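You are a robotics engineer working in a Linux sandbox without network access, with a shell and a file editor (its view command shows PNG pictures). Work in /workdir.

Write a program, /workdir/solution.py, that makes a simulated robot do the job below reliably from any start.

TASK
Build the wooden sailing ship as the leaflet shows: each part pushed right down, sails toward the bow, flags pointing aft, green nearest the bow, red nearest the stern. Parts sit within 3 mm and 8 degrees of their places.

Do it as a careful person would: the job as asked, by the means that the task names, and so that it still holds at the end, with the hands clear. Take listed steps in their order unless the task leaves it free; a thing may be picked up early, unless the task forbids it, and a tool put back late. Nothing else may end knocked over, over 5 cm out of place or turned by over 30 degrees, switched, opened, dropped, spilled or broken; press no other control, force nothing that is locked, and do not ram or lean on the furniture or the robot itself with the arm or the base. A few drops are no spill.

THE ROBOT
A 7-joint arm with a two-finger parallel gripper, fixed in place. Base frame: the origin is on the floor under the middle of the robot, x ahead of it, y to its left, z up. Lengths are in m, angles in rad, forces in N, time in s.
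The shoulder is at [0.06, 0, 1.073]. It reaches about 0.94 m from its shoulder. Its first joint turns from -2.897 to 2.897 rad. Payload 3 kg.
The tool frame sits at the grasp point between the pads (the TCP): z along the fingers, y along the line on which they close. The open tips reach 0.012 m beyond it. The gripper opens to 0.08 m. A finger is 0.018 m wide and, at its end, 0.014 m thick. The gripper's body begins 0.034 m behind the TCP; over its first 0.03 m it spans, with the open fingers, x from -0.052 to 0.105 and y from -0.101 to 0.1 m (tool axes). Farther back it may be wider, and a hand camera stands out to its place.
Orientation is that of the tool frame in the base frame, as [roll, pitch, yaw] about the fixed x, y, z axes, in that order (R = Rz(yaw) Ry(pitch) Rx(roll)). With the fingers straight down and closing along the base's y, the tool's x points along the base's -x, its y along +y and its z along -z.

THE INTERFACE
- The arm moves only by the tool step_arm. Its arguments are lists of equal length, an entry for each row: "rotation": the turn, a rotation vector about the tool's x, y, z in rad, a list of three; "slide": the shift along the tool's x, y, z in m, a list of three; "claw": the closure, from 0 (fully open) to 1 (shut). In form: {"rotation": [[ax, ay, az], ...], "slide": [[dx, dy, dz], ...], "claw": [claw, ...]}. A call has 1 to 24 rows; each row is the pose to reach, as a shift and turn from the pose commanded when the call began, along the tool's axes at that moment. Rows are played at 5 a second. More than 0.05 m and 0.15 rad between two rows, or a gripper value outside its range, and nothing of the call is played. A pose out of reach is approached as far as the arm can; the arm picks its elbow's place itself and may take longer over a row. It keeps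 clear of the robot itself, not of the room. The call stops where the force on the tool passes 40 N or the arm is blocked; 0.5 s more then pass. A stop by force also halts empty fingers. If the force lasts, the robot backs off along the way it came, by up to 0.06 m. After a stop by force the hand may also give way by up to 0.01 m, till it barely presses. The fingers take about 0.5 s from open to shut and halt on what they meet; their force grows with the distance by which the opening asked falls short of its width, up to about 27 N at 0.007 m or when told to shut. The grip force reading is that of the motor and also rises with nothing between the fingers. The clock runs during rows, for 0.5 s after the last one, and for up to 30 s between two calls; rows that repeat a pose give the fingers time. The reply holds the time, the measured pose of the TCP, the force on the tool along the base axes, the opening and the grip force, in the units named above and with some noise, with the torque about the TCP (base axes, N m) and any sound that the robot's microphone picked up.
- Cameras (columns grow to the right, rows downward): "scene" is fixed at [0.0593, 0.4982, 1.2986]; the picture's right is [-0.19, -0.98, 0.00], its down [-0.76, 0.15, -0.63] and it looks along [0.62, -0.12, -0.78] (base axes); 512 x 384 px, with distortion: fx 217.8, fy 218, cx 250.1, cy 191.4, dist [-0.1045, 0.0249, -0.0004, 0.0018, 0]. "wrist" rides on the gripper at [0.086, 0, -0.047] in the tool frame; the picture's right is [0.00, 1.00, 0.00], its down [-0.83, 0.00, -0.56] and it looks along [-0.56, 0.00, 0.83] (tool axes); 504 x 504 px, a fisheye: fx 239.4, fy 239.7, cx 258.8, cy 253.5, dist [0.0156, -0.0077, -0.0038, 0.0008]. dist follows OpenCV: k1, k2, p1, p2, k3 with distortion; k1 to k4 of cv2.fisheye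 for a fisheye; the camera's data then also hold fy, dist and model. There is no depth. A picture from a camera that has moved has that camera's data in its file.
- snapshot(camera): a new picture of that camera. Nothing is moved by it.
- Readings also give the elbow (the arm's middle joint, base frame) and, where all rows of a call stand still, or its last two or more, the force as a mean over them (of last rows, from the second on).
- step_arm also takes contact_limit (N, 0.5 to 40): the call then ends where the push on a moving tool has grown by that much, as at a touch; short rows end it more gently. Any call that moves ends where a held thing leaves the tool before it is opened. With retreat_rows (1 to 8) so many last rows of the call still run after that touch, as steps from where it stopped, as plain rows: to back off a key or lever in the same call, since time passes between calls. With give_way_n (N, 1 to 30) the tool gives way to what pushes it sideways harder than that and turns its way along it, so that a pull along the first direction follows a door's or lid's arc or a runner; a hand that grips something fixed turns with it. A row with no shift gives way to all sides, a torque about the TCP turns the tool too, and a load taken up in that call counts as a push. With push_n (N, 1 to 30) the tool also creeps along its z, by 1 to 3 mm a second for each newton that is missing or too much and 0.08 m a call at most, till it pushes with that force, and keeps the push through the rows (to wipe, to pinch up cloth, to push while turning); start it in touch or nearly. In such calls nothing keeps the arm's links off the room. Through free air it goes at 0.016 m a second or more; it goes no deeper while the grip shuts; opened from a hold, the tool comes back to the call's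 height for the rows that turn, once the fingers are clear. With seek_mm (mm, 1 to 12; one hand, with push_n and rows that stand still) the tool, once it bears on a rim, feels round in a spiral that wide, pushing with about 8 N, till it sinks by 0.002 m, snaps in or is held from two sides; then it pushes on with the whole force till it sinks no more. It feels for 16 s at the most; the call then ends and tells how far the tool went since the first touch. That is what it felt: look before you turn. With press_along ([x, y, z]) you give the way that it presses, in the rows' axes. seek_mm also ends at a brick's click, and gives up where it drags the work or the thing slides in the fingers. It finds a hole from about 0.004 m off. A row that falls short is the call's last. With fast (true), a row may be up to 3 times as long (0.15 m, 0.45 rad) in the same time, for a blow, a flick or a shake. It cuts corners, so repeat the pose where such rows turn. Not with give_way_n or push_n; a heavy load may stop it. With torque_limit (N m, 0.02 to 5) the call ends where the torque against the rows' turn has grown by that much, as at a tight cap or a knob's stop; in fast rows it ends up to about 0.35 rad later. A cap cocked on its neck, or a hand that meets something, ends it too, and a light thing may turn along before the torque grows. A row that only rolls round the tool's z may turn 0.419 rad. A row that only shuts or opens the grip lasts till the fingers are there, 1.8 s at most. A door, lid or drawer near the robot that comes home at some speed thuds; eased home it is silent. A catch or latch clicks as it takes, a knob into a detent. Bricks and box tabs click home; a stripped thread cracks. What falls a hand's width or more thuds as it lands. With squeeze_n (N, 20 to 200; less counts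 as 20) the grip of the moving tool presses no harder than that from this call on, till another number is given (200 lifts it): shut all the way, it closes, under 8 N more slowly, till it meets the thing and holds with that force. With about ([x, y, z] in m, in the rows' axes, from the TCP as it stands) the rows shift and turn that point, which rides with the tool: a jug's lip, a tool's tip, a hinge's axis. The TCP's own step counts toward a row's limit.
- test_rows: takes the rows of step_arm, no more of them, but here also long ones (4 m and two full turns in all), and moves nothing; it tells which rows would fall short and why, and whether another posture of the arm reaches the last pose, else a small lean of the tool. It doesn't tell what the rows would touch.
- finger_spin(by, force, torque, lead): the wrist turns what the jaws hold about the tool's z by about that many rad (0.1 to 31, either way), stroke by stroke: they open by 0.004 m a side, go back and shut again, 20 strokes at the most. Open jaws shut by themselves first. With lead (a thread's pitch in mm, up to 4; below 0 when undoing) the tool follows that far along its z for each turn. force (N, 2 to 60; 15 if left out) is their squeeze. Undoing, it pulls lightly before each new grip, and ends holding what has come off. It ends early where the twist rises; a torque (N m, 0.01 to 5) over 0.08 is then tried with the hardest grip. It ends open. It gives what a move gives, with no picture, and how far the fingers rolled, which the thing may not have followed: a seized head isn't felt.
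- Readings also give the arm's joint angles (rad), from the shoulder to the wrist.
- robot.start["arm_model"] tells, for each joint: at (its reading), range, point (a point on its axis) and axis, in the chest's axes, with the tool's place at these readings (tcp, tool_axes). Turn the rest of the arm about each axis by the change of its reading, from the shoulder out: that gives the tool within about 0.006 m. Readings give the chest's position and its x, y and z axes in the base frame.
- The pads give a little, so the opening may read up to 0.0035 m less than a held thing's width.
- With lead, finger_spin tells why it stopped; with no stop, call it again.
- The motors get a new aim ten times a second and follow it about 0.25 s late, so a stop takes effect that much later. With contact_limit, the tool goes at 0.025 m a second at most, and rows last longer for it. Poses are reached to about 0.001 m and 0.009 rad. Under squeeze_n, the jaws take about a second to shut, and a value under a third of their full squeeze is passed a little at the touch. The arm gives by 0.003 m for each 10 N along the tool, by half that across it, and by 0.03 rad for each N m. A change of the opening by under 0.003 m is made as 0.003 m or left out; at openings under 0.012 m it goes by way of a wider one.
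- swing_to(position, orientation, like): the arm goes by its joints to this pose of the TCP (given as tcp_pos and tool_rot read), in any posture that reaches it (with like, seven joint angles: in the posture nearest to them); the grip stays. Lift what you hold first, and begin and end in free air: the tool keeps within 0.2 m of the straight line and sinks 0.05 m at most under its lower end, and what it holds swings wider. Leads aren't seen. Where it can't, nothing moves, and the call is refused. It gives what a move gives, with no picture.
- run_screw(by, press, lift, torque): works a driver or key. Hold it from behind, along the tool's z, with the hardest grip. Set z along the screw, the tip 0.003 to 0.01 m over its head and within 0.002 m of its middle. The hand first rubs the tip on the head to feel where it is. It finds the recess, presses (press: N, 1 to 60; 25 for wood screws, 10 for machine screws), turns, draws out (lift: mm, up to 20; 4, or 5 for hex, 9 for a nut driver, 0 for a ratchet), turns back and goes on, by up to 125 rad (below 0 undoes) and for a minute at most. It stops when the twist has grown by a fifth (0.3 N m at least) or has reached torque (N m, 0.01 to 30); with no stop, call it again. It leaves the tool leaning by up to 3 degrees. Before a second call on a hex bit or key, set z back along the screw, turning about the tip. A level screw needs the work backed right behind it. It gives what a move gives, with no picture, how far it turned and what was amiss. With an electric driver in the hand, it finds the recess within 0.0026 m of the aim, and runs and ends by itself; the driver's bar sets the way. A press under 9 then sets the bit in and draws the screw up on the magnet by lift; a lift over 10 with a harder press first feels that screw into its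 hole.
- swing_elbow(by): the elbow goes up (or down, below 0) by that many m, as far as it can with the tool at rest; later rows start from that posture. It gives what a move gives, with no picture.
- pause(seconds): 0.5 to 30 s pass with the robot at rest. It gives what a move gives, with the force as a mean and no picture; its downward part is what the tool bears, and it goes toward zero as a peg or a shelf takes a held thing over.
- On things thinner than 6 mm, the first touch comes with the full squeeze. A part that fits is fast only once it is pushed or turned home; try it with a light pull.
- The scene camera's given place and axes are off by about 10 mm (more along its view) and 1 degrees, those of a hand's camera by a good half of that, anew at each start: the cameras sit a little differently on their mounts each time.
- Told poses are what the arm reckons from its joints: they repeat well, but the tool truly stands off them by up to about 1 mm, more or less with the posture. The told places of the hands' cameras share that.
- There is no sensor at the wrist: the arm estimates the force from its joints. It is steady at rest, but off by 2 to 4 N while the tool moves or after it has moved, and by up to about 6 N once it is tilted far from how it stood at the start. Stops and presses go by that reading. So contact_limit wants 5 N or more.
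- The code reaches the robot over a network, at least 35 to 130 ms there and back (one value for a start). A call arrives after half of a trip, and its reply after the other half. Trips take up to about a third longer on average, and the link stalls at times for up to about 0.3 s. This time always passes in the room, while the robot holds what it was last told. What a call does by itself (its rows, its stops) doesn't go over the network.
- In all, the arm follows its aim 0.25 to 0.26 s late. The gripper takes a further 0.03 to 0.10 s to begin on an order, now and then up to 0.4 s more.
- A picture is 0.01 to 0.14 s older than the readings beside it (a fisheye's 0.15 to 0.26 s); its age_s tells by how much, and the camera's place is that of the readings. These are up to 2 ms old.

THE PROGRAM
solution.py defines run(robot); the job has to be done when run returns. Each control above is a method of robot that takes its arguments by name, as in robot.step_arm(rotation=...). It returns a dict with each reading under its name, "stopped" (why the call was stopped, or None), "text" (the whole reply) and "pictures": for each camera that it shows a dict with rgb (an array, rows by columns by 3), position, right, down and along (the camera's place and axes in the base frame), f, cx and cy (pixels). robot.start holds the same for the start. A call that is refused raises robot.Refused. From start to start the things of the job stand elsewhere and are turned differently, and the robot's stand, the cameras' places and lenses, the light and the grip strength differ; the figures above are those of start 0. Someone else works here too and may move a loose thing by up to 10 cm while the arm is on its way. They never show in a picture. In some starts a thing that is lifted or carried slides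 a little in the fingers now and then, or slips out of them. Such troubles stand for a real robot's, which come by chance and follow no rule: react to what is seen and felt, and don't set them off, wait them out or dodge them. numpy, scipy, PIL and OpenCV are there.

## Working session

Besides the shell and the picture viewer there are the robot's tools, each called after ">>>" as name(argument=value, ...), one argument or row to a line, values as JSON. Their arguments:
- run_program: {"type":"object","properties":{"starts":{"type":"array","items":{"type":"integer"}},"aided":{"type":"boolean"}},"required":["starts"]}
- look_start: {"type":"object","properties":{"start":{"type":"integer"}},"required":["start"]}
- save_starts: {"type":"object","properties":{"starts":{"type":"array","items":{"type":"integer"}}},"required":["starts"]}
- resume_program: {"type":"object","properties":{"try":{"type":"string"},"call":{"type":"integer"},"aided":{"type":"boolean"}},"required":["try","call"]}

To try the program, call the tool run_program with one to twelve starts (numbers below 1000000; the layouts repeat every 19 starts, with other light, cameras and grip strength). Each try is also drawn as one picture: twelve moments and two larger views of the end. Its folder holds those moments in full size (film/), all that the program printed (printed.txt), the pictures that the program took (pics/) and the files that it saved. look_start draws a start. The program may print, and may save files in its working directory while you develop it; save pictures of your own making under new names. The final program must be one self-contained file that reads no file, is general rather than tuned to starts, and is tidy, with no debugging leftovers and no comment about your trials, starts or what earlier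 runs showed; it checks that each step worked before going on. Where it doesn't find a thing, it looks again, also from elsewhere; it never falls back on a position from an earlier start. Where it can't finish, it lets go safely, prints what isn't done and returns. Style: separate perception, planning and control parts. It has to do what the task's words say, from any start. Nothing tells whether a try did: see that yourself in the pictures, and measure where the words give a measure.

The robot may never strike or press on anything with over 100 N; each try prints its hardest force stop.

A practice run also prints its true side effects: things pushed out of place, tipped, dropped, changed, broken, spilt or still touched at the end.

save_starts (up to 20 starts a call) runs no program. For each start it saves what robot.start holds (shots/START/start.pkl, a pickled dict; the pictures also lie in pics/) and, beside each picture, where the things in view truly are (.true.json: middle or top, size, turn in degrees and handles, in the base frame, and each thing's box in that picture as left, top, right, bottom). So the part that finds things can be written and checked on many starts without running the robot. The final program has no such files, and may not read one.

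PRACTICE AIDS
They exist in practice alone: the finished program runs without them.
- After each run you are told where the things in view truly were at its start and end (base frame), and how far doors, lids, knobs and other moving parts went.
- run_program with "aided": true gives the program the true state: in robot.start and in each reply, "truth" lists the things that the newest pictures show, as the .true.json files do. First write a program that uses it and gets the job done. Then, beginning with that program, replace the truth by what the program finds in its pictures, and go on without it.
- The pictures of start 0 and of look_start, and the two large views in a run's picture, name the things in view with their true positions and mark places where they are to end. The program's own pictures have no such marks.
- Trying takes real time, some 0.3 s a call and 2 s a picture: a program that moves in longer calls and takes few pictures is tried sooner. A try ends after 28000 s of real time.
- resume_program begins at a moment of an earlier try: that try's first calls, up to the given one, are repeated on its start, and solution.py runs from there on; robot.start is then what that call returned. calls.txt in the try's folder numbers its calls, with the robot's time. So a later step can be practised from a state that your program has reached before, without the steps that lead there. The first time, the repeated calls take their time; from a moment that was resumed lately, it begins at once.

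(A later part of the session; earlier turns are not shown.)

```bash
cd /workdir && sed -n 1010,1480p solution.py
```

```text
    parts = [Thing(kind, rack.pose @ slot_pose(place, angle)) for rack in things
             for kind, place in rack.kind.slots or () if kind in kinds for angle in (0, *rack.kind.alike)]
    racks = [Thing(rack, part.pose @ inverse(slot_pose(place, 0))) for part in things for rack in kinds
             for kind, place in rack.slots or () if kind is part.kind and part.pose[2, 2] > 0.98]
    return parts + [Thing(rack.kind, upright(rack.pose)) for rack in racks if abs(rack.pose[2, 3] - BENCH_Z) < 8 * MM]


def upright(T):
    """The pose, set straight on the bench."""
    return pose(turn(EZ * heading(T[:3, 0])), (*T[:2, 3], BENCH_Z))


def find_things(volume, wanted, views, known, rng):
    """Looks for as many things of each kind as wanted tells, beside the known ones; the plainest are taken first."""
    found, doubtful, missing = [], [], collections.Counter(wanted)

    def refined(thing, least):
        shakes = 0 if thing.merit > 0.65 else 2 if thing.merit < least - 0.15 else 5
        close = nearest_views(views, thing.middle, 6)
        thing = best_variant(thing, close, known + found, rng, shakes)
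        sibling = SIBLINGS.get(thing.kind)
        if sibling and thing.merit > least - 0.1:
            other = best_variant(Thing(sibling, thing.pose), close, known + found, rng, 2)
            return max(thing, other, key=lambda t: t.merit + 2 * t.shape.radius - (not fits_in(t, known + found)))
        return thing

    def take(thing, least):
        if thing.merit <= least:
            doubtful.append(thing)
        elif missing[thing.kind] and fits_in(thing, known + found):
            found.append(thing)
            missing[thing.kind] -= 1
            volume.erase(thing)

    def choose(candidates, least):
        candidates = [t for t in candidates if fits_in(t, known + found)]
        for thing in candidates:
            settle(thing, nearest_views(views, thing.middle, 5), known + found, (6, 4, 2))
        for thing in sorted(candidates, key=lambda t: -t.merit - t.shape.radius):
            if missing[thing.kind] and thing.merit > 0.3 and fits_in(thing, known + found):
                take(refined(thing, least), least)

    def lacking(kinds):
        return [kind for kind in kinds if missing[kind]]

    def search(kinds, least, loosely):
        choose([Thing(kind, at) for kind in lacking(kinds)
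                for at in propose(volume, kind, kind.rests, rng, 2 + 2 * missing[kind], loosely)], least)

    for least, loosely in ((0.6, False), (0.55, True), (0.5, False), (0.48, True), (0.46, True)):
        choose(slot_candidates(known + found, lacking(RACKS)), least - 0.07)
        search(RACKS + [CABIN], least - 0.07, False)
        choose(slot_candidates(known + found, lacking(PARTS)), least - 0.07)
        search(SAILS, least, True)
        search([kind for kind in PARTS if kind not in SAILS], least, loosely)
    choose([Thing(kind, at) for kind in lacking(PARTS) for rests in by_tilt(kind.rests)
            for at in propose(volume, kind, rests, rng, 2 + missing[kind], False)], 0.46)
    for thing in sorted(doubtful, key=lambda t: -t.merit):
        take(thing, 0.42)
    return found


# =============================================================================
# Perception: the bench, the hull, the leaflet and the clutter
# =============================================================================

def climb(score, starts, spread, rng, rounds=10):
    """The best row of parameters that a random search finds near the best of the starts, and its score."""
    def scores(rows):
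        return np.concatenate([score(rows[k:k + 200]) for k in range(0, len(rows), 200)])

    rows = np.array(starts, float)
    for shrink in np.geomspace(1, 0.1, rounds):
        best = rows[np.argsort(-scores(rows))[:8]]
        rows = np.r_[best, np.repeat(best, 24, 0) + rng.normal(size=(24 * len(best), len(spread))) * spread * shrink]
    values = scores(rows)
    return rows[values.argmax()], values.max()


def standing_poses(rows):
    """Poses on the bench, from rows of x, y and heading."""
    poses = np.tile(np.eye(4), (len(rows), 1, 1))
    poses[:, :3, :3] = turn(np.outer(rows[:, 2], EZ))
    poses[:, :2, 3], poses[:, 2, 3] = rows[:, :2], BENCH_Z
    return poses


def spread_over(poses, points):
    """The points at each of the poses."""
    return (points @ poses[:, :3, :3].transpose(0, 2, 1) + poses[:, None, :3, 3]).astype(np.float32)


def find_bench(views, rng):
    """A frame on the bench's front edge, with x along the edge and y across the bench."""
    strip = np.array([(x, y, 0) for y in (-0.016, -0.004, 0.004, 0.016) for x in np.linspace(-0.45, 0.45, 30)])

    def frames(rows):
        return standing_poses(np.c_[rows[:, 1] * np.cos(rows[:, 0]), rows[:, 1] * np.sin(rows[:, 0]), rows[:, 0] - np.pi / 2])

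    def score(rows):
        points = spread_over(frames(rows), strip)
        paleness = sum(view.materials[..., BENCH][view.index(points)] * view.mask[view.index(points)] / 255 for view in views)
        return paleness[:, 60:].mean(1) - paleness[:, :60].mean(1)

    starts = itertools.product(np.arange(-90, 135, 2) * DEG, np.arange(0.2, 0.7, 0.015))
    return frames(climb(score, list(starts), (DEG, 0.005), rng)[0][None])[0]


def deck_score(views, rows):
    """How plainly the views show the deck, for rows of the hull's x, y and heading and of a shift of the camera."""
    rail = np.array(mirrored(RAIL, DECK)) * MM
    rail = np.linspace(rail, np.roll(rail, -1, 0), 2, endpoint=False).reshape(-1, 3)
    outward = unit(rail * (0.1, 1, 0))
    inside = np.r_[rail - 0.006 * outward, rail - 0.02 * outward]
    points = spread_over(standing_poses(rows), np.r_[inside, rail + 0.006 * outward, rail + 0.02 * outward])
    total = seen = 0
    for view in views:
        at = view.index(points - (rows[:, None, 3:] @ view.camera[:3, :3].T).astype(np.float32))
        total = total + view.materials[..., PINE][at] * view.mask[at] / 255
        seen = seen + view.mask[at]
    pine = total / (seen + 0.3)
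    return pine[:, :len(inside)].mean(1) - pine[:, len(inside):].mean(1)


def find_hull(views, bench, rng, near=None):
    """The hull's rough pose, anywhere on the bench or near an earlier pose; or None."""
    if near is None:
        places, angles = apply(bench, np.mgrid[-0.45:0.45:0.03, 0.08:0.55:0.02, 0:1].reshape(3, -1).T), np.arange(0, 360, 15) * DEG
    else:
        places, angles = apply(near, np.mgrid[-0.13:0.14:0.02, -0.13:0.14:0.01, 0:1].reshape(3, -1).T), np.arange(-48, 49, 6) * DEG + heading(near[:3, 0])
    starts = [(x, y, angle, 0, 0, 0) for x, y, _ in places for angle in angles]
    row, score = climb(lambda rows: deck_score(views, rows), starts, (0.02, 0.02, 0.1, 0, 0, 0), rng)
    return Thing(HULL, standing_poses(row[None])[0]) if score > (0.3 if near is None else 0.1) else None


def calibrate_on(hull, views, rng):
    """Brings hull and camera roughly into agreement by the deck's colour, then finely by the edges."""
    x, y, angle = *hull.pose[:2, 3], heading(hull.pose[:3, 0])
    row, _ = max((climb(lambda rows: deck_score(views, rows), [(x, y, angle + flip, 0, 0, 0)],
                        (0.012, 0.012, 0.04, 0.005, 0.005, 0.008), rng, 14) for flip in (0, np.pi)), key=lambda r: r[1])
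    hull.pose, View.mount_error = standing_poses(row[None])[0], View.mount_error @ pose(None, row[3:])
    return calibrate(hull, views)


def find_leaflet(views, bench, hull, rng):
    """The leaflet, as the leaning plane behind the hull on which the views agree about the print; or None."""
    along, across, _ = apply(inverse(bench), hull.pose[:3, 3])
    views = sorted(views, key=lambda view: np.linalg.norm(view.eye - apply(bench, (along, across + 0.2, 0.08))))[:12]
    clear = [view.mask & ~view.covered_by([hull]) for view in views]
    prints = [cv2.GaussianBlur(np.log(v.smooth[..., 2] + 6), (0, 0), 1.5) for v in views]
    prints = [np.clip(image - cv2.blur(image, (21, 21)), -0.15, 0.15) * seen for image, seen in zip(prints, clear)]
    slope = np.array([0, np.cos(61.5 * DEG), np.sin(61.5 * DEG)])

    def frames(rows):
        return standing_poses(np.c_[apply(bench, np.c_[np.full(len(rows), along), rows])[:, :2], rows[:, 1] + heading(bench[:3, 0])])

    def agreement(rows, columns, heights):
        points = spread_over(frames(rows), (columns[:, None, None] * EX + heights[:, None] * slope).reshape(-1, 3))
        places = [view.index(points) for view in views]
        ink = np.array([image[at] for image, at in zip(prints, places)])
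        count = sum(seen[at].astype(np.float32) for seen, at in zip(clear, places))
        shared = (ink.sum(0) ** 2 - np.sum(ink ** 2, 0)) / (count * (count - 1) + 2)
        return shared.reshape(len(rows), len(columns), -1).mean(2) / 0.15 ** 2

    starts = itertools.product(across + np.arange(0.06, 0.35, 0.006), np.arange(-15, 16, 3) * DEG)
    columns, heights = np.linspace(-0.15, 0.15, 36), np.linspace(0.02, 0.17, 16)
    row, score = climb(lambda rows: agreement(rows, columns, heights).mean(1), list(starts), (0.003, DEG), rng, 4)
    if score < 0.05:
        return None
    columns = np.arange(-0.45, 0.45, 0.003)
    printed = ndimage.uniform_filter1d(agreement(row[None], columns, np.linspace(0.01, 0.19, 60))[0], 5)
    printed = np.clip(printed / score - 0.3, -0.1, 0.3)
    middle = columns[np.convolve(printed, np.sqrt(np.hanning(142)).clip(0, 0.5), "same").argmax()]
    return Thing(LEAFLET, frames(row[None])[0] @ pose(None, middle * EX))


def find_clutter(volume, things):
    """Points on whatever else stands on the bench. Gaps in it count as filled, as pale things hardly show."""
    accounted = np.zeros(volume.counts[:2], np.uint8)
    for thing in things:
        cv2.fillConvexPoly(accounted, cv2.convexHull(apply(volume.unframe @ thing.pose, thing.shape.outmost)[:, 1::-1].astype(np.int32)), 1)
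    filled = ndimage.binary_dilation(volume.evidence[BENCH] > 100, np.ones((1, 1, 3), bool))
    heights = np.logical_and.accumulate(filled[..., 1:], 2).sum(2) * ~ndimage.binary_dilation(accounted, iterations=5)
    heights = ndimage.grey_opening(heights * (heights > 4), (3, 3))
    heights = np.maximum(heights, ndimage.grey_closing(heights, (31, 31)) * (accounted == 0))
    heights = ndimage.maximum_filter(heights + 2 * (heights > 0), 2)[::2, ::2, None] // 2
    layers = np.arange(1, heights.max() + 1)
    return apply(volume.frame, 2 * (np.argwhere((layers <= heights) & (layers >= ndimage.minimum_filter(heights, 3))) + EZ))


# =============================================================================
# Perception: keeping track of things that are known
# =============================================================================

def share_in_view(body, view, others):
    points = body.skin[:80]
    shown = view.shows(points)
    for other in others:
        shown &= ~other.hides(view.eye, points)
    return shown.mean()


def at_rest(thing):
    """The nearest pose in which the part can stay on the bench or in a rack, or None if there is none near."""
    slots = {place[2] for rack in RACKS for kind, place in rack.slots if kind is thing.kind}
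    rests = [T for T, _ in thing.kind.rests] + [pose(None, EZ * height * MM) for height in slots]
    poses = [at_rest_about(thing.pose, rest, thing.kind.centre) for rest in rests]
    misfits = [max(apart / (5 * MM), angle / (9 * DEG)) for apart, angle in (gap(at, thing.pose) for at in poses)]
    return poses[np.argmin(misfits)] if min(misfits) < 1 else None


def refitted(thing, views, others, rng=None):
    """The part as the views show it, at rest if that fits them. With rng, other turns and places nearby are tried too."""
    others = [other for other in others if other is not thing]
    best = settle(Thing(thing.kind, thing.pose), views, others, spread=(3 * MM,) * 3 + (0.08,) * 3)
    if rng:
        variant = best_variant(thing, views, others, rng, 2 if best.merit > 0.55 else 12)
        best = variant if variant.merit > best.merit + 0.03 else best
    if (rest := at_rest(best)) is not None:
        resting = settle(Thing(thing.kind, rest), views, others, (3, 2), (2 * MM, 2 * MM, 0.5 * MM, 0.003, 0.003, 0.1))
        best = resting if resting.merit > best.merit - 0.05 else best
    return best


class Hold:
    """A part between the pads; at is its pose in the tool's frame.

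    One picture hardly tells how far away a part is. Its outline is therefore traced while its pose is known,
    and later pictures are only compared with that.
    """

    def __init__(self, thing, open_view, shut_view, others):
        self.kind, self.at, self.merits = thing.kind, inverse(open_view.tool) @ thing.pose, []
        near_side = unit(apply(inverse(thing.pose), open_view.eye) * (1, 1, 0))
        self.stripe = (7 * near_side + np.outer(np.arange(8, 36, 0.25), EZ)) * MM
        self.swings, self.first_shading = lying_spar(thing.kind, thing.pose), self.shading(self.at, open_view)
        self.trace(open_view)
        self.at = inverse(shut_view.tool) @ thing.pose
        self.pinch(shut_view, others)

    @property
    def grasp(self):
        return Grasps([inverse(self.at)], [self.opening + 0.5 * MM], [0.0])

    @property
    def square(self):
        """Whether the part is known to lie flat between the pads."""
        return self.sure and any(gap(at, self.at)[1] < 4 * DEG for at in self.pinched(self.kind.pinches))

    def body(self, tool=np.eye(4)):
        return Thing(self.kind, tool @ self.at)

    def pinched(self, pinches):
        """The poses that the part takes if the pads come to lie flat on one of the pinches."""
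        for block, axis in blocks(pinches):
            side, middle = self.at[:3, axis] * np.sign(self.at[1, axis]), block.mean(1)
            if side[1] > 0.6 and abs(np.ptp(block[axis]) - self.opening - MM) < 2 * MM:
                flat = nudged(self.at, np.r_[0, 0, 0, turn_vector(aligning(side, EY))], apply(self.at, middle))
                yield shifted(flat, -EY * apply(flat, middle))

    def trace(self, view):
        body = self.body(view.tool)
        match = EdgeMatch(view, body, [], 2)
        world, gradient, offset, weight = match.terms(1.2)
        plain = weight > 0.4 * match.weight
        world += gradient * (offset / np.sum(gradient ** 2, 1))[:, None]
        self.points, self.tangents = apply(inverse(body.pose), world[plain]), match.tangents[plain]

    def traced_edges(self, view, body, _):
        shown = view.shows(apply(body.pose, self.points))
        return self.points[shown], self.tangents[shown]

    def tracked(self, at, view, spread, frame, reaches=(3, 2)):
        """The part with its traced outline fitted to the view, beginning at this pose between the pads."""
        thing = Thing(self.kind, view.tool @ at)
        thing.merit = fit(thing, [view], [], reaches, spread, view.tool @ frame, self.traced_edges)
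        return thing

    def shading(self, at, view):
        """How the brightness changes along the near side of a spar's foot, with the spar at this pose between the pads."""
        return unit(np.diff(np.log(sample(view.smooth, view.project(apply(view.tool @ at, self.stripe))).sum(-1).ravel() + 10)))

    def swung(self, at, view):
        """The pose turned about the grip as the view shows it, for a spar that was taken lying: it swings at any touch."""
        poses = [pose(turn(EY * angle * DEG)) @ at for angle in sorted(np.arange(-8, 8.1, 0.25), key=abs)]
        likeness = [self.shading(at, view) @ self.first_shading for at in poses] if self.swings else [0]
        best = np.argmax(likeness)
        return poses[best] if likeness[best] > 0.6 else at

    def pinch(self, view, others):
        """Finds how the part came to lie as the fingers shut."""
        self.opening = view.opening
        flat = list(self.pinched(self.kind.pinches))
        seen = [self.tracked(self.swung(at, view), view, (0.7 * MM, 0.5 * MM, 0.7 * MM, 0.003, 0.02, 0.003), np.eye(4))
                for at in flat if gap(at, self.at)[1] < 8 * DEG]
        if not seen or seen[0].merit < 0.45:
            seen = [settle(Thing(self.kind, view.tool @ at), [view], others, spread=(MM, MM, MM, 0.05, 0.05, 0.1), frame=view.tool)
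                    for at in (*flat, *self.pinched(self.kind.ends), self.at)]
        best = max(seen, key=lambda thing: thing.merit)
        self.at, self.sure = inverse(view.tool) @ best.pose, best.merit > 0.45
        self.trace(view)

    def follow(self, view):
        """Looks whether the part has slid or turned between the pads."""
        down = unit(-view.tool[2, :3] * (1, 0, 1))
        frame, spread = pose(aligning(EZ, down)), (0.5 * MM, 0.1 * MM, 3 * MM, 0.001, 0.1, 0.001)
        stayed = self.tracked(self.at, view, (1e-6,) * 6, frame, (2,))
        slid = self.tracked(self.at, view, spread, frame)
        if slid.merit < 0.7:
            step = 3 * MM / (self.kind.shape.radius + np.linalg.norm(self.body().middle))
            starts = [nudged(self.at, np.r_[down * way * MM, EY * angle], np.zeros(3))
                      for way in range(-6, 13, 3) for angle in np.r_[-np.arange(step, 0.4, step), np.arange(0, 0.4, step)]]
            tried = sorted((self.tracked(at, view, spread, frame, (4,)) for at in starts), key=lambda thing: -thing.merit)
            tried = [self.tracked(inverse(view.tool) @ thing.pose, view, spread, frame) for thing in tried[:4]]
            slid = max(slid, *tried, key=lambda thing: thing.merit - 8 * gap(thing.pose, stayed.pose)[0] - 0.3 * gap(thing.pose, stayed.pose)[1])
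        if slid.merit > max(1.3 * stayed.merit, 0.3) + 0.1:
            self.at = inverse(view.tool) @ slid.pose
        self.at = self.swung(self.at, view)
        self.merits.append(max(stayed.merit, slid.merit))


# =============================================================================
# Planning: the arm's postures
# =============================================================================

class Kinematics:
    """Forward and inverse kinematics of the arm, for many poses at once."""

    def __init__(self, start):
        model = start["arm_model"]
        chest = pose(np.array(start["chest axes"]).T, start["chest position"])
        self.zero = np.array(model["at"])
        self.low, self.high = np.array(model["range"]).T
        self.low[3] = max(self.low[3], 0.55)  # the elbow is straight a little below this
        self.points = apply(chest, model["point"])
        self.axes = unit(np.array(model["axis"]) @ chest[:3, :3].T)
        axes = Rotation.from_matrix(np.array(model["tool_axes"]).T).as_matrix()
        self.tool = chest @ pose(axes, model["tcp"])
        self.shoulder = self.points[0]

    def forward(self, joints):
        """Tool poses, and the points and axes of the joints, for rows of joint angles."""
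        count = len(joints)
        R, t = np.tile(np.eye(3), (count, 1, 1)), np.zeros((count, 3))
        points, axes = np.empty((count, 7, 3)), np.empty((count, 7, 3))
        for j in range(7):
            points[:, j], axes[:, j] = R @ self.points[j] + t, R @ self.axes[j]
            K = np.cross(np.eye(3), self.axes[j])
            angle = (joints[:, j] - self.zero[j])[:, None, None]
            R = R @ (np.eye(3) + np.sin(angle) * K + (1 - np.cos(angle)) * (K @ K))
            t = points[:, j] - R @ self.points[j]
        tools = np.tile(np.eye(4), (count, 1, 1))
        tools[:, :3, :3], tools[:, :3, 3] = R @ self.tool[:3, :3], R @ self.tool[:3, 3] + t
        return tools, points, axes

    def links(self, joints):
        """Middles of balls that cover the wrist and the forearm, which bulges out along the sixth joint's axis."""
        _, points, axes = self.forward(joints)
        elbow, wrist, last = points[:, 3], points[:, 4], points[:, 6]
        forearm = [wrist + share * (elbow - wrist) + bulge * axes[:, 5]
                   for share, bulge in ((0, 0), (0, 0.065), (0.17, 0.055), (0.34, 0.045), (0.52, 0.015), (0.7, 0), (0.9, 0))]
        return np.stack([last, (last + wrist) / 2, *forearm], 1)

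    def strain(self, joints):
        """A cost for postures near the ends of the joints' ranges, with the arm stretched or with the elbow far out to the side."""
        spare = np.minimum(joints - self.low, self.high - joints)
        return 2 * (ramp(spare.clip(0), 0.35, 0).sum(1) + ramp(np.abs(joints[:, 2] * np.sin(joints[:, 1])), 0.25, 0.6))

    def elbow_sag(self, joints):
        """How much lower the elbow is than in the natural posture for the same pose of the tool."""
        natural = self.solve(self.forward(joints[None])[0], joints)[0][0]
        elbows = self.forward(np.array([natural, joints]))[1][:, 3, 2]
        return elbows[0] - elbows[1]

    def natural(self, targets):
        """A rough elbow-up posture for each target."""
        wrist = targets[:, :3, 3] - 0.2 * targets[:, :3, 2] - self.shoulder
        azimuth = np.arctan2(wrist[:, 1], wrist[:, 0])
        joints = np.tile([0.0, 0.3, 0.0, 1.8, 0.0, 1.2, 0.0], (len(targets), 1))
        R = targets[:, :3, :3]
        yaw = np.arctan2(-R[:, 1, 0] - R[:, 0, 1], R[:, 1, 1] - R[:, 0, 0])
        middle = (self.low[6] + self.high[6]) / 2
        joints[:, 0] = azimuth
        joints[:, 6] = (azimuth - yaw - middle + np.pi) % (2 * np.pi) - np.pi + middle
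        return joints

    def solve(self, targets, seeds=None, margin=0.1, steps=32):
        """Joint angles for the targets, and whether each is reached with that margin to the joints' ends."""
        targets = np.asarray(targets)
        rest = self.natural(targets)
        low, high = self.low + margin, self.high - margin
        q = np.clip(rest if seeds is None else np.broadcast_to(seeds, rest.shape), low, high)
        for step in range(steps + 1):
            tools, points, axes = self.forward(q)
            spin = turn_vector(targets[:, :3, :3] @ tools[:, :3, :3].transpose(0, 2, 1))
            error = np.concatenate([targets[:, :3, 3] - tools[:, :3, 3], 0.3 * spin], 1)
            if step == steps:
                break
            J = np.concatenate([np.cross(axes, tools[:, None, :3, 3] - points), 0.3 * axes], 2).transpose(0, 2, 1)
            wish = np.zeros_like(q)
            if step < steps - 10:
                wish[:, 2] = -0.2 * q[:, 2]
                wish += np.maximum(low + 0.3 - q, 0) * 0.4 - np.maximum(q - high + 0.3, 0) * 0.4
            free = np.ones_like(q)
            for _ in range(2):
                Jf = J * free[:, None]
                rhs = error - (Jf @ wish[..., None])[..., 0]
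                gain = np.linalg.solve(Jf @ Jf.transpose(0, 2, 1) + 3e-4 * np.eye(6), rhs[..., None])
                move = (Jf.transpose(0, 2, 1) @ gain)[..., 0] + wish * free
                free = free * ~(((q <= low) & (move < 0)) | ((q >= high) & (move > 0)))
            move *= np.minimum(1, 0.4 / (np.abs(move).max(1, keepdims=True) + 1e-9))
            q = np.clip(q + move, low, high)
        return q, np.linalg.norm(error, axis=1) < 1.5 * MM


# =============================================================================
# Planning: grasps
# =============================================================================

MOST_TILT = 56 * DEG
FINGER_TIP = 11.5 * MM
PAD_GAP = 4.5 * MM
MOVE_COST = 3.0  # what it costs to put a part down and take it anew; a cost of 1 is a slight risk


class Grasps:
    """Ways to hold a part: the tool's poses in the part's frame, the widths between the pads, and their costs."""

    def __init__(self, poses, widths, costs):
        self.poses, self.widths, self.costs = np.reshape(poses, (-1, 4, 4)), np.array(widths), np.array(costs)

    def __len__(self):
        return len(self.costs)

    def only(self, picks):
        return Grasps(self.poses[picks], self.widths[picks], self.costs[picks])


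def pad_places(shape, block, axis, R, slack=0.0):
    """Good places for the TCP, with widths and costs, when the tool is turned by R and pinches this block along the axis.

    slack tells how far the rest of the shape may stand out between the pads.
    """
    middle, size = block.mean(1), np.ptp(block, axis=1)
    width, first, second = size @ np.abs(R[:, 1]) + 2 * slack, (axis + 1) % 3, (axis + 2) % 3
    face = np.zeros((11, 11, 3))
    face[..., first], face[..., second] = np.meshgrid(*[np.linspace(-5, 5, 11) / 11 * size[k] for k in (first, second)])
    face, points = face.reshape(-1, 3) @ R, (shape.rough - middle) @ R
    beyond, finger = np.abs(points[:, 1]) - width / 2, PAD_GAP + 16 * MM + np.clip(-0.8 * points[:, 2] - 5 * MM, 0, 12 * MM)
    proud = np.r_[points[(beyond > 0.5 * MM) & (beyond < finger) & (np.abs(points[:, 0]) < 25 * MM)], [(1, 1, 1)]]
    sides, depths = (g.reshape(-1, 1) * MM for g in np.meshgrid(np.arange(-10, 11, 2), np.arange(-20, 4, 1.25)))
    touch = (np.abs(face[:, 0] - sides) < 8.9 * MM) & (np.abs(face[:, 2] - depths - 1.8 * MM) < 7.8 * MM)
    area = touch.mean(1) * size[first] * size[second] / MM ** 2 + 1e-6
    contact = touch @ face / np.maximum(touch.sum(1, keepdims=True), 1)
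    finger_room = np.maximum(np.abs(proud[:, 0] - sides) - 9.5 * MM, proud[:, 2] - depths - FINGER_TIP).min(1)
    palm_room = points[:, 2].min() - depths[:, 0] + 34 * MM
    lever = np.linalg.norm((middle + contact @ R.T)[:, :2], axis=1)
    off_pad = np.hypot(contact[:, 0] - sides[:, 0], contact[:, 2] - depths[:, 0] - 1.8 * MM)
    costs = ((60 / area) ** 2 + 0.3 * (np.minimum(lever, 15 * MM) / (10 * MM)) ** 2 + 0.5 * (off_pad / (10 * MM)) ** 2
             + np.clip(1 - finger_room / (4 * MM), 0, 9) ** 2 + np.clip(1 - palm_room / (10 * MM), 0, 9) ** 2)
    costs[(area < 35) | (finger_room < 1.2 * MM) | (palm_room < 3 * MM) | (width > 0.078 - 2 * PAD_GAP)] = np.inf
    table = costs.reshape(-1, 11)
    row, column = np.unravel_index(table.argmin(), table.shape)
    shallower = [r * 11 + table[r].argmin() for r in range(row + 1)]
    aside = [table[:, c].argmin() * 11 + c for c in (column - 4, column - 2, column + 2, column + 4) if 0 <= c < 11]
    return [(pose(R * flip, middle + R @ (sides[k, 0], 0, depths[k, 0])), width, costs[k])
            for k in shallower + aside if costs[k] < min(3, costs.min() + 1.5) for flip in ((1, 1, 1), (-1, -1, 1))]


def blocks(pinches):
    return [(extents(*block) * MM, "xyz".index(axis)) for *block, axes in pinches for axis in axes]
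```

```bash
cd /workdir && sed -n 1480,1960p solution.py
```

```text
    return [(extents(*block) * MM, "xyz".index(axis)) for *block, axes in pinches for axis in axes]


@functools.cache
def grasps_of(kind):
    """The grasps that hold the part squarely, by two flat faces; flaps are taken from the foot's side only."""
    rows = []
    for pinches, least in ((kind.pinches, -2), (kind.flaps, 0.94)):
        for (block, axis), angle in itertools.product(blocks(pinches), np.arange(0, 360, 9)):
            R = turn(np.eye(3)[axis] * angle * DEG) @ np.roll(np.eye(3), axis - 1, 0)
            rows += pad_places(kind.shape, block, axis, R) if R[2, 2] > least else []
    return Grasps(*zip(*rows))


def rough_grasps(thing):
    """Grasps at any heading that will do to shift the part, and what they become as the pads turn it square between them."""
    rows, kind = [(np.eye(4), np.eye(4), 0, np.inf)], thing.kind
    holds = [(*block, most_skew * DEG, risk) for pinches, most_skew, risk in ((kind.pinches, 47, 0), (kind.ends, 47, 0.5), (kind.flaps, 10, 0.5))
             for block in blocks(pinches)]
    for yaw, lean, roll in itertools.product(np.arange(0, 180, 10), np.arange(-45, 46, 15), (0, -13, 13)):
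        R = thing.pose[:3, :3].T @ Rotation.from_euler("ZYX", (yaw, lean, roll), degrees=True).as_matrix() @ TOOL_DOWN
        for block, axis, most_skew, risk in holds:
            skew = np.arccos(min(abs(R[axis, 1]), 1))
            if skew < most_skew:
                swing = skew * np.linalg.norm(kind.shape.outmost - block.mean(1), axis=1).max()
                extra = risk + (skew / (45 * DEG)) ** 2 + (swing / 0.035) ** 2 + abs(lean) * DEG * skew + abs(roll) / 20
                squaring = np.r_[0, 0, 0, turn_vector(aligning(R[:, 1], np.eye(3)[axis] * np.sign(R[axis, 1])))]
                places = pad_places(kind.shape, block, axis, R, min(5 * MM, 12 * MM * skew))
                rows += [(T, nudged(T, squaring, block.mean(1)), width, cost + extra) for T, width, cost in places]
    open_poses, shut_poses, widths, costs = map(np.array, zip(*rows))
    fit_in = np.isfinite(costs + posture_cost(thing.pose @ open_poses, widths))
    return [Grasps(poses, widths, costs).only(fit_in) for poses in (open_poses, shut_poses)]


def squared(kind, at):
    """The pose in which the pads will hold the part: a round one that lies rolls until its peg is square between them."""
    if not lying_spar(kind, at):
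        return at
    return at @ pose(turn(EZ * ((heading(at[2, :3]) + np.pi / 4) % (np.pi / 2) - np.pi / 4)))


def tilt_cost(tools):
    """The cost of leaning the tool; infinite where it leans too far."""
    tilts = np.arccos(np.clip(-tools[..., 2, 2], -1, 1))
    return np.where(tilts < MOST_TILT, (tilts / (42 * DEG)) ** 2, np.inf)


def hand_bottom(tools, widths):
    """The lowest height to which the hand reaches, less the room that it should keep."""
    up, height = tools[..., 2, :3], tools[..., 2, 3]
    tips = FINGER_TIP * -up[..., 2] + 9 * MM * np.abs(up[..., 0]) + (widths / 2 + PAD_GAP + 14 * MM) * np.abs(up[..., 1])
    return height + np.minimum(-tips - 1.2 * MM, (up @ PALM.outmost.T).min(-1) - 5 * MM)


def posture_cost(tools, widths):
    return np.where(hand_bottom(tools, widths) > BENCH_Z, tilt_cost(tools), np.inf)


@functools.cache
def toppling(kind):
    """A table of the part's sides; for each, the rest that it comes to when let go with that side up, and how doubtful that is.

    A part that is nearly balanced may stay as it is.
    """
    steps = np.arange(3000) + 0.5
    heights, angles = 1 - steps / 1500, steps * np.pi * (3 - np.sqrt(5))
    ups = np.c_[np.sqrt(1 - heights ** 2)[:, None] * np.c_[np.cos(angles), np.sin(angles)], heights]
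    arms, rolled, rests = kind.shape.outmost - kind.centre, ups, np.array([T[2, :3] for T, _ in kind.rests])
    for _ in range(150):
        foot = arms[(rolled @ arms.T).argmin(1)]
        lever = foot - rolled * np.sum(foot * rolled, 1, keepdims=True)
        rolled = unit(rolled + 1.5 * DEG * unit(lever) * (np.linalg.norm(lever, axis=1, keepdims=True) > 2 * MM))
    table, outcomes = cKDTree(ups), (rolled @ rests.T).argmax(1)
    return table, outcomes, angle_between(rolled[table.query(ups, 24)[1]], rests[outcomes, None]).max(1)


LEANING = np.array([pose(turn(EY * angle * DEG) @ TOOL_DOWN) for angle in range(-55, 56, 5)])


def lay_options(kind, grasps):
    """For each grasp and each lean of the tool: the part's height over the bench when it is let go, its rest and the cost."""
    ups = np.einsum("lk,gjk->lgj", LEANING[:, 2, :3], grasps.poses[:, :3, :3])
    touching = np.array([-(up @ kind.shape.outmost.T).min(1) for up in ups])
    heights = np.maximum(touching, -np.sum(ups * grasps.poses[:, :3, 3], 2) - hand_bottom(LEANING[:, None], grasps.widths))
    table, outcomes, doubts = toppling(kind)
    nearest = table.query(ups)[1]
    rests, rest_rows = outcomes[nearest], np.array([T[2] for T, _ in kind.rests])
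    fall = heights + ups @ kind.centre - (rest_rows @ (*kind.centre, 1))[rests]
    on_belly = (rest_rows[:, 0] < -0.1) & (kind in SAILS)
    margins = np.array([margin for _, margin in kind.rests])
    on_end = (margins < 5 * DEG) & (np.abs(rest_rows[:, 2]) > 0.9)
    shaky = np.minimum(ramp(margins, 10 * DEG, 5 * DEG), 1) + 20 * (on_belly | on_end)
    costs = (tilt_cost(LEANING[:, None]) + fall / (10 * MM) + ramp(fall, 0.015, 0.025) + angle_between(ups, rest_rows[rests, :3])
             + 6 * doubts[nearest] + shaky[rests])
    costs[fall > 0.035] = np.inf
    flaps = by_flap(kind, grasps)
    rests[:, flaps], costs[:, flaps] = leaning_rest(kind), 1.0
    return heights.T, rests.T, costs.T


def at_rest_about(at, rest, point):
    """The pose in that rest which is nearest to this one, with the point of the part kept over its place."""
    R = aligning(at[:3, :3] @ rest[2, :3], EZ) @ at[:3, :3]
    return pose(R, (*(apply(at, point) - R @ point)[:2], BENCH_Z + rest[2, 3]))


def toppled(kind, at, rest):
    """The pose that a part takes when it topples over its lowest corner into that rest."""
    return at_rest_about(at, rest, kind.shape.outmost[np.argmin(kind.shape.outmost @ at[2, :3])])


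@functools.lru_cache(30)
def makeshifts_at(kind, place):
    grasps, shut = rough_grasps(Thing(kind, np.frombuffer(place).reshape(4, 4)))
    return grasps, *lay_options(kind, shut)[1:]


def makeshifts(thing):
    """The rough grasps for a part as it lies, with the rests that they lead to and the costs of that."""
    return makeshifts_at(thing.kind, thing.pose.tobytes())


def leaning_rest(kind):
    """The number of the rest from which a part is easily taken: it stands or, like a sail on its foot and its hub, leans back."""
    return np.argmax([T[2, :3] @ (1, 0, 1) for T, _ in kind.rests])


def on_its_back(kind, at):
    """Whether the part is a sail that stands on the back of its hub, from where a push tips it into its leaning rest."""
    return kind in SAILS and at[2, 0] > 0.75 and at[2, 2] < 0.35


def by_flap(kind, grasps):
    """Which of the grasps hold a sail by the foot of its cloth, as is needed to roll it over."""
    return (kind in SAILS) & (grasps.poses[:, 2, 3] < -12 * MM) & (grasps.poses[:, 2, 2] > 0.9)


def on_hub_edge(grasp):
    """The pose of a sail that hangs by its flap and stands on the back edge of its hub, tipped as far as the hand allows."""
    for angle in range(220, 200, -2):
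        at = pose(turn(EY * angle * DEG)) @ pose(None, (16.9 * MM, 0, -12 * MM))
        if hand_bottom(at @ grasp.poses[0], grasp.widths[0]) > 2 * MM:
            break
    return at


def rolling_path(grasp):
    """The tool's poses and openings that roll over a sail which stands on the edge of its hub, in the sail's frame.

    The fingers open step by step, while the tip of the one on the cloth's front leads it round the edge and down.
    """
    sail, front = on_hub_edge(grasp), np.sign(grasp.poses[0, 0, 1]) * EY / 2
    held, path = sail @ grasp.poses[0], [(grasp.poses[0], grasp.widths[0], 0)]
    tip = apply(held, front * grasp.widths[0] + FINGER_TIP * EZ)
    tips = [turn(EY * angle * DEG) @ tip for angle in (10, 23, 37, 52)] + [(x * MM, tip[1], z * MM) for x, z in ((36, 37), (48, 28))]
    for tip, width, back in zip(tips, np.multiply((13, 21, 32, 44, 50, 50), MM), range(4, 28, 4)):
        R = turn(EY * -back * DEG) @ held[:3, :3]
        path.append((inverse(sail) @ pose(R, tip - R @ (front * width + FINGER_TIP * EZ)), width, 0))
    return Grasps(*zip(*path))


def tipping_push(sail):
    """The pose into which the sail is tipped, and paths of the shut fingers that do it, for the ways the tool may face.

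    A sail that leans on its yard is pushed at the hub; one that stands straight is pressed at the foot of its cloth.
    """
    way, paths = unit(np.cross(sail.pose[:3, 1], EZ)), []
    if abs(sail.pose[2, 1]) > 0.25:
        spot, side, spacing, steps = (8 * MM, 0, 12 * MM), 1, 90, ((-8, -8), (18, -3))
    else:
        spot, side, spacing, steps = (21 * MM, 0, sail.shape.corners[:, 2].min() + 10 * MM), -1, 30, ((-8, 7), (14, -12))
    for angle in np.arange(0, 360, spacing) * DEG:
        R = turn(EZ * (heading(way) + angle)) @ TOOL_DOWN
        edge = FINGER_TIP * R[:, 2] + side * way * (np.abs(level(angle)) @ (9, 13, 0)) * MM
        paths.append([pose(R, apply(sail.pose, spot) - edge + (ahead * way + up * EZ) * MM) for ahead, up in steps])
    return toppled(sail.kind, sail.pose, sail.kind.rests[leaning_rest(sail.kind)][0]), paths


def nips(thing):
    """Grasps that take whatever bit of the part comes between the pads; they do only to drag it."""
    skin, rows = apply(thing.pose, thing.shape.rough), [(np.eye(4), 0, np.inf)]
    for yaw, lean in itertools.product(np.arange(0, 360, 15) * DEG, LEANING[[2, 5, 11, 17, 20]]):
        R = turn(EZ * yaw) @ lean[:3, :3]
        points, lowest = skin @ R, 2 * BENCH_Z + 0.5 * MM - hand_bottom(pose(R, BENCH_Z * EZ), 0)
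        for spot in thinned(np.c_[skin[:, :2], np.maximum(skin[:, 2], lowest)], 0.012) @ R:
            x, y, z = (points - spot).T
            between_jaws = (np.abs(x) < 11 * MM) & (z < FINGER_TIP + 2 * MM) & (np.abs(y) < 0.05)
            on_pads = (np.abs(x) < 7 * MM) & (np.abs(z - 2 * MM) < 7 * MM) & between_jaws
            if on_pads.sum() > 5 and z.min() > -0.028 and 5 * MM < (width := np.ptp(y[between_jaws])) < 0.068:
                at = pose(R, R @ (spot + EY * (y[between_jaws].min() + width / 2)))
                rows.append((inverse(thing.pose) @ at, width, 10 / on_pads.sum() + (width - np.ptp(y[on_pads])) / (5 * MM)))
    return Grasps(*zip(*rows))


@functools.cache
def regrasp_tables(kind):
    """The costs of taking the part from each rest with each grasp, and where each grasp can lay it at what cost."""
    grasps = grasps_of(kind)
    taking = [grasps.costs + posture_cost(squared(kind, shifted(T, BENCH_Z * EZ)) @ grasps.poses, grasps.widths)
              for T, _ in kind.rests]
    return np.array(taking), *lay_options(kind, grasps)[1:]


def regrasp_values(kind, finishing):
    """From the cost of finishing with each grasp: the cost from each rest on, and from each grasp on by way of a rest.

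    From a rest that allows no square grasp, the part has to be tipped over or turned in a rough one.
    """
    taking, rests, laying = regrasp_tables(kind)
    by_rest, righting = np.inf, np.where(np.isfinite(taking).any(1), np.inf, 7 * MOVE_COST)
    righting[[on_its_back(kind, T) for T, _ in kind.rests]] = MOVE_COST
    for _ in range(4):
        from_rest = (taking + np.minimum(finishing, by_rest)).min(1)
        from_rest = np.minimum(from_rest, righting + from_rest[leaning_rest(kind)])
        by_rest = (laying + from_rest[rests]).min(1) + MOVE_COST
    return from_rest, by_rest


# =============================================================================
# Planning: keeping clear of things
# =============================================================================

class Scene:
    """What is known of the things on the bench."""

    def __init__(self):
        self.bench = self.hull = None
        self.fixtures, self.loose, self.seated = [], [], {}
        self.ever_filled = set()  # seats
        self.doubted = []  # loose parts that could not be taken, and so may have been seen wrongly
        self.cleared = []  # places from which parts were put aside since one was seated
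        self.clutter = np.zeros((0, 3))
        self.failures = []  # poses of the tool in which something went wrong
        self.detours = collections.Counter()  # how often a part of each kind was put down since one was seated
        self.caution = 1.0  # the share of the usual least room that the hand has to keep

    @property
    def ship(self):
        return [self.hull, *self.seated.values()] if self.hull else []

    @property
    def things(self):
        return self.ship + self.fixtures + self.loose

    def add(self, things):
        for thing in things:
            (self.loose if thing.kind in PARTS else self.fixtures).append(thing)
            self.clutter = self.clutter[thing.clearance(self.clutter) > 12 * MM]
            alike = [other for other in self.things if other.kind is thing.kind]
            for other in [other for other in alike if other in self.doubted][:max(0, len(alike) - thing.kind.count)]:
                self.remove(other)

    def remove(self, thing):
        (self.loose if thing.kind in PARTS else self.fixtures).remove(thing)

    def fill(self, seat, part):
        self.seated[seat] = part
        self.ever_filled.add(seat)
        self.detours[part.kind], self.doubted, self.cleared = 0, [], []

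    def as_seated(self, seats):
        """The parts as they would sit in those of the seats that are empty."""
        return [Thing(seat.kind, self.hull.pose @ seat.poses[0]) for seat in seats if seat not in self.seated]

    def unseat(self, seat):
        """Takes back the part in the seat and those on top of it."""
        self.seated.pop(seat, None)
        for other in [other for other in self.seated if other.base is seat]:
            self.unseat(other)

    def lacking(self):
        known = collections.Counter(thing.kind for thing in self.things if thing not in self.doubted)
        return collections.Counter({kind: kind.count for kind in RACKS + PARTS}) - known

    def move_ship(self, hull_pose):
        change = hull_pose @ inverse(self.hull.pose)
        for thing in self.ship:
            thing.pose = change @ thing.pose

    def obstacles(self, without=(), more=()):
        return Obstacles([thing for thing in self.things + list(more) if thing not in without], self)


class Obstacles:
    """Points on everything that the robot has to keep clear of."""

    CELL, CORNER = 5 * MM, np.array([-1.0, -1.0])

    def __init__(self, bodies, scene):
        self.failures, self.caution = scene.failures, scene.caution
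        self.points = np.concatenate([apply(body.pose, body.shape.rough) for body in bodies] + [scene.clutter]).astype(np.float32)

    def near(self, point, radius):
        return self.points[np.sum(np.square(self.points[:, :2] - point[:2]), 1) < radius ** 2]

    def mistrust(self, tool):
        """A cost for poses like those in which something went wrong."""
        return sum(2.0 for other in self.failures for apart, angle in [gap(tool, other)] if apart < 15 * MM and angle < 20 * DEG)

    def cells(self, points):
        return tuple(np.moveaxis(((points[..., :2] - self.CORNER) / self.CELL).astype(int).clip(0, 499), -1, 0))

    def tree(self):
        return cKDTree(self.points)

    def link_room(self, links):
        """The share of room that the arm keeps, for each row of balls on its links."""
        return (self.tree.query(links, distance_upper_bound=0.12)[0].min(1) - LINK_RADIUS - 0.008 * self.caution) / 0.035

    def heights(self):
        heights = np.full((500, 500), BENCH_Z, np.float32)
        np.maximum.at(heights, self.cells(self.points), self.points[:, 2])
        return heights

    def floor_plan(self, height):
        """For each cell, how far it is to anything that stands higher than this."""
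        return ndimage.distance_transform_edt(self.heights < BENCH_Z + height) * self.CELL

    def skyline(self):
        """The height above which it is safe to travel."""
        return cv2.dilate(self.heights, cv2.getStructuringElement(cv2.MORPH_ELLIPSE, (11, 11))) + 0.022

    def needed_lift(self, tools, links, load=None):
        """How far each of the tool's poses has to be raised to be above the skyline; load is given in the tool's frame."""
        points = HAND_OUTLINE if load is None else np.r_[HAND_OUTLINE, apply(load.pose, load.shape.rough[::5])]
        ring = np.array([LINK_RADIUS * share * level(angle) - LINK_RADIUS * np.sqrt(1 - share ** 2) * EZ
                         for share in (0.45, 0.95) for angle in np.arange(0, 360, 30) * DEG])
        points = np.concatenate([spread_over(tools, points), (links[:, :, None] + ring).reshape(len(links), -1, 3)], 1)
        return np.maximum((self.skyline[self.cells(points)] - points[..., 2]).max(1), 0)


LINK_RADIUS = 0.065
HAND_OUTLINE = np.concatenate([PALM.rough[PALM.rough[:, 2] > -0.11][::2], PALM.corners,
                               np.mgrid[-10:11:20, -54:55:18, 10:11].reshape(3, -1).T * MM])
RISE = np.array([0, 8, 18, 30, 48, 72, 100, 135, 175, 220]) * MM
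BACK_OFF = 30 * MM


def room_share(shape, points, least, plenty):
    """1 where the points stay plenty away from the shape, falling to 0 where they come as near as least."""
    for axis in (2, 0, 1):
        points = points[np.abs(points[:, axis] - shape.middle[axis]) < shape.size[axis] / 2 + plenty]
    return min(1, (shape.clearance(points).min() - least) / (plenty - least)) if len(points) else 1


def hand_room(points, width, shifts, caution=1.0, own=False):
    """The share of room that the hand keeps from points in the tool's frame, when it is shifted in these ways."""
    least = 1
    for shift in shifts:
        moved = points - shift.astype(np.float32)
        jaws = moved[np.abs(moved[:, 0]) < 17 * MM]
        outside = np.abs(jaws[:, 1]) - width / 2
        jaws[:, 1] = outside - (PAD_GAP if own else outside.clip(0, PAD_GAP))
        least = min(least, room_share(FINGER, jaws, *((1.4 * MM, 3 * MM) if own else (1.8 * MM * caution, 4.5 * MM))),
                    room_share(PALM, moved, *((3 * MM, 6 * MM) if own else (4 * MM * caution, 14 * MM))))
        if least <= 0:
            break
    return least


class Stance:
    """How the hand stands at a part. It comes and goes along way, and straight up from there."""

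    def __init__(self, grasp, tool, joints, way, cost):
        self.grasp, self.tool, self.joints, self.way, self.cost = grasp, tool, joints, way, cost
        self.width, self.part = grasp.widths[0], tool @ inverse(grasp.poses[0])


class Site:
    """The stances at a part, for each of the grasps with the part at each of the poses; they are worked out on demand."""

    def __init__(self, kin, kind, poses, grasps, obstacles):
        self.kin, self.kind, self.grasps, self.obstacles = kin, kind, grasps, obstacles
        self.tools = np.array(poses)[:, None] @ grasps.poses
        self.bounds = posture_cost(self.tools, grasps.widths)
        self.points = [obstacles.near(apply(at, kind.shape.middle), 0.24 + kind.shape.radius) for at in poses]
        self.stances = {}

    def costs(self, picks):
        """The costs of the stances for these grasps, a row for each of the part's poses."""
        keys = list(itertools.product(range(len(self.tools)), picks))
        self.work_out([key for key in keys if key not in self.stances and np.isfinite(self.bounds[key])])
        return np.reshape([self.stances[key].cost if self.stances.get(key) else np.inf for key in keys], (len(self.tools), -1))

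    def stance(self, k):
        """The best stance for a grasp, or None."""
        return self.stances.get((self.costs([k]).argmin(), k))

    def work_out(self, keys):
        self.stances.update(dict.fromkeys(keys))
        free = [(key, room, way) for key in keys for room, way in [self.hand_way(*key)] if room > 0]
        if not free:
            return
        tools = np.array([self.tools[key] for key, _, _ in free])
        joints, reached = self.kin.solve(tools)
        raised, reached_too = self.kin.solve(tools + 0.06 * np.outer((0, 0, 1, 0), (0, 0, 0, 1)), joints, steps=8)
        strains = np.maximum(self.kin.strain(joints), self.kin.strain(raised))
        link_rooms = self.obstacles.link_room(self.kin.links(joints))
        for n, (key, room, way) in enumerate(free):
            if reached[n] and reached_too[n] and link_rooms[n] > 0:
                cost = self.bounds[key] + strains[n] + 2.5 * (1 - min(room, link_rooms[n])) ** 2 + self.obstacles.mistrust(tools[n])
                self.stances[key] = Stance(self.grasps.only([key[1]]), tools[n], joints[n], way, cost)

    def hand_way(self, place, k):
        """The share of room that the hand has as it comes and goes, and the way that it takes."""
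        tool, width, points = self.tools[place, k], self.grasps.widths[k], self.points[place]
        up = tool[2, :3]
        points = apply(inverse(tool).astype(np.float32), points[points[:, 2] > hand_bottom(tool, width) - 0.02])
        room = hand_room(points, width, np.outer(RISE, up), self.obstacles.caution)
        if room > 0 and width > 0 and up[2] > -0.999:
            own = apply(inverse(self.grasps.poses[k]), self.kind.shape.rough)
            if hand_room(own, width, np.outer(RISE[1:6], up), own=True) < 0.3:
                shifts = np.r_[np.outer((0.3, 0.65), -BACK_OFF * EZ), np.outer(RISE, up) - BACK_OFF * EZ]
                room = min(room, hand_room(points, width, shifts, self.obstacles.caution), hand_room(own, width, shifts[2:8], own=True))
                return room, -BACK_OFF * tool[:3, 2]
        return room, np.zeros(3)


def cheapest(bounds, costs, limit=np.inf):
    """The index with the least cost, and that cost. bounds are lower bounds, by which most costs need not be worked out."""
    best, order, size = None, np.argsort(bounds), 12
    while len(order := order[bounds[order] < limit - 0.05]):
        values = costs(order[:size], limit)
        if values.min() < limit:
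            best, limit = order[values.argmin()], values.min()
        order, size = order[size:], min(2 * size, 300)
    return best, limit


def best_pick(site, onward=0.0, then=None, limit=np.inf):
    """The best stance to take a part in, and the whole cost with what follows: a cost for each grasp, or a site."""
    def costs(picks, limit):
        values = given[picks] + site.costs(picks).min(0)
        if then is not None:
            hopeful = values + following[picks] < limit
            values[hopeful] += then.costs(picks[hopeful]).min(0)
            values[~hopeful] = np.inf
        return values

    given, following = site.grasps.costs + onward, 0 if then is None else then.bounds.min(0)
    k, cost = cheapest(given + site.bounds.min(0) + following, costs, limit)
    return (None, np.inf) if k is None else (site.stance(k), cost)


def route(kin, obstacles, start, posture, goal, load=None):
    """Poses that lead over everything, from straight above start to goal, itself raised over the skyline; or None."""
    ends, joints = np.array([start, goal]), np.array([posture, kin.solve([goal])[0][0]])
    ends[:, 2, 3] += obstacles.needed_lift(ends, kin.links(joints), load)
    joints, reached = kin.solve(ends, joints, margin=0.05, steps=10)
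    if not reached[1]:
        return None
    joints = np.linspace(*joints, 50)
    tools = kin.forward(joints)[0]
    tools[[0, -1]] = ends
    for _ in range(2):
        heights = tools[:, 2, 3] + obstacles.needed_lift(tools, kin.links(joints), load)
        for _ in range(1500):
            heights[1:-1] = np.maximum(heights[1:-1], (heights[:-2] + heights[2:]) / 2)
        tools[:, 2, 3] = heights
        joints, reached = kin.solve(tools, joints, margin=0.05, steps=6)
        reached[[0, -1]] = True
        tools[~reached] = kin.forward(joints)[0][~reached]
    return tools


# =============================================================================
# Planning: moves
# =============================================================================

# The part to take and how. With a seat, it is meant for that seat; direct tells whether it gets there in this grasp.
# With a drag, the part is only pulled over the bench by so much.
Move = collections.namedtuple("Move", "cost thing stance seat direct drag", defaults=[None, None, None, False, None])
NO_MOVE = Move(np.inf)


class Planner:
    def __init__(self, kin, scene):
        self.kin, self.scene = kin, scene
```

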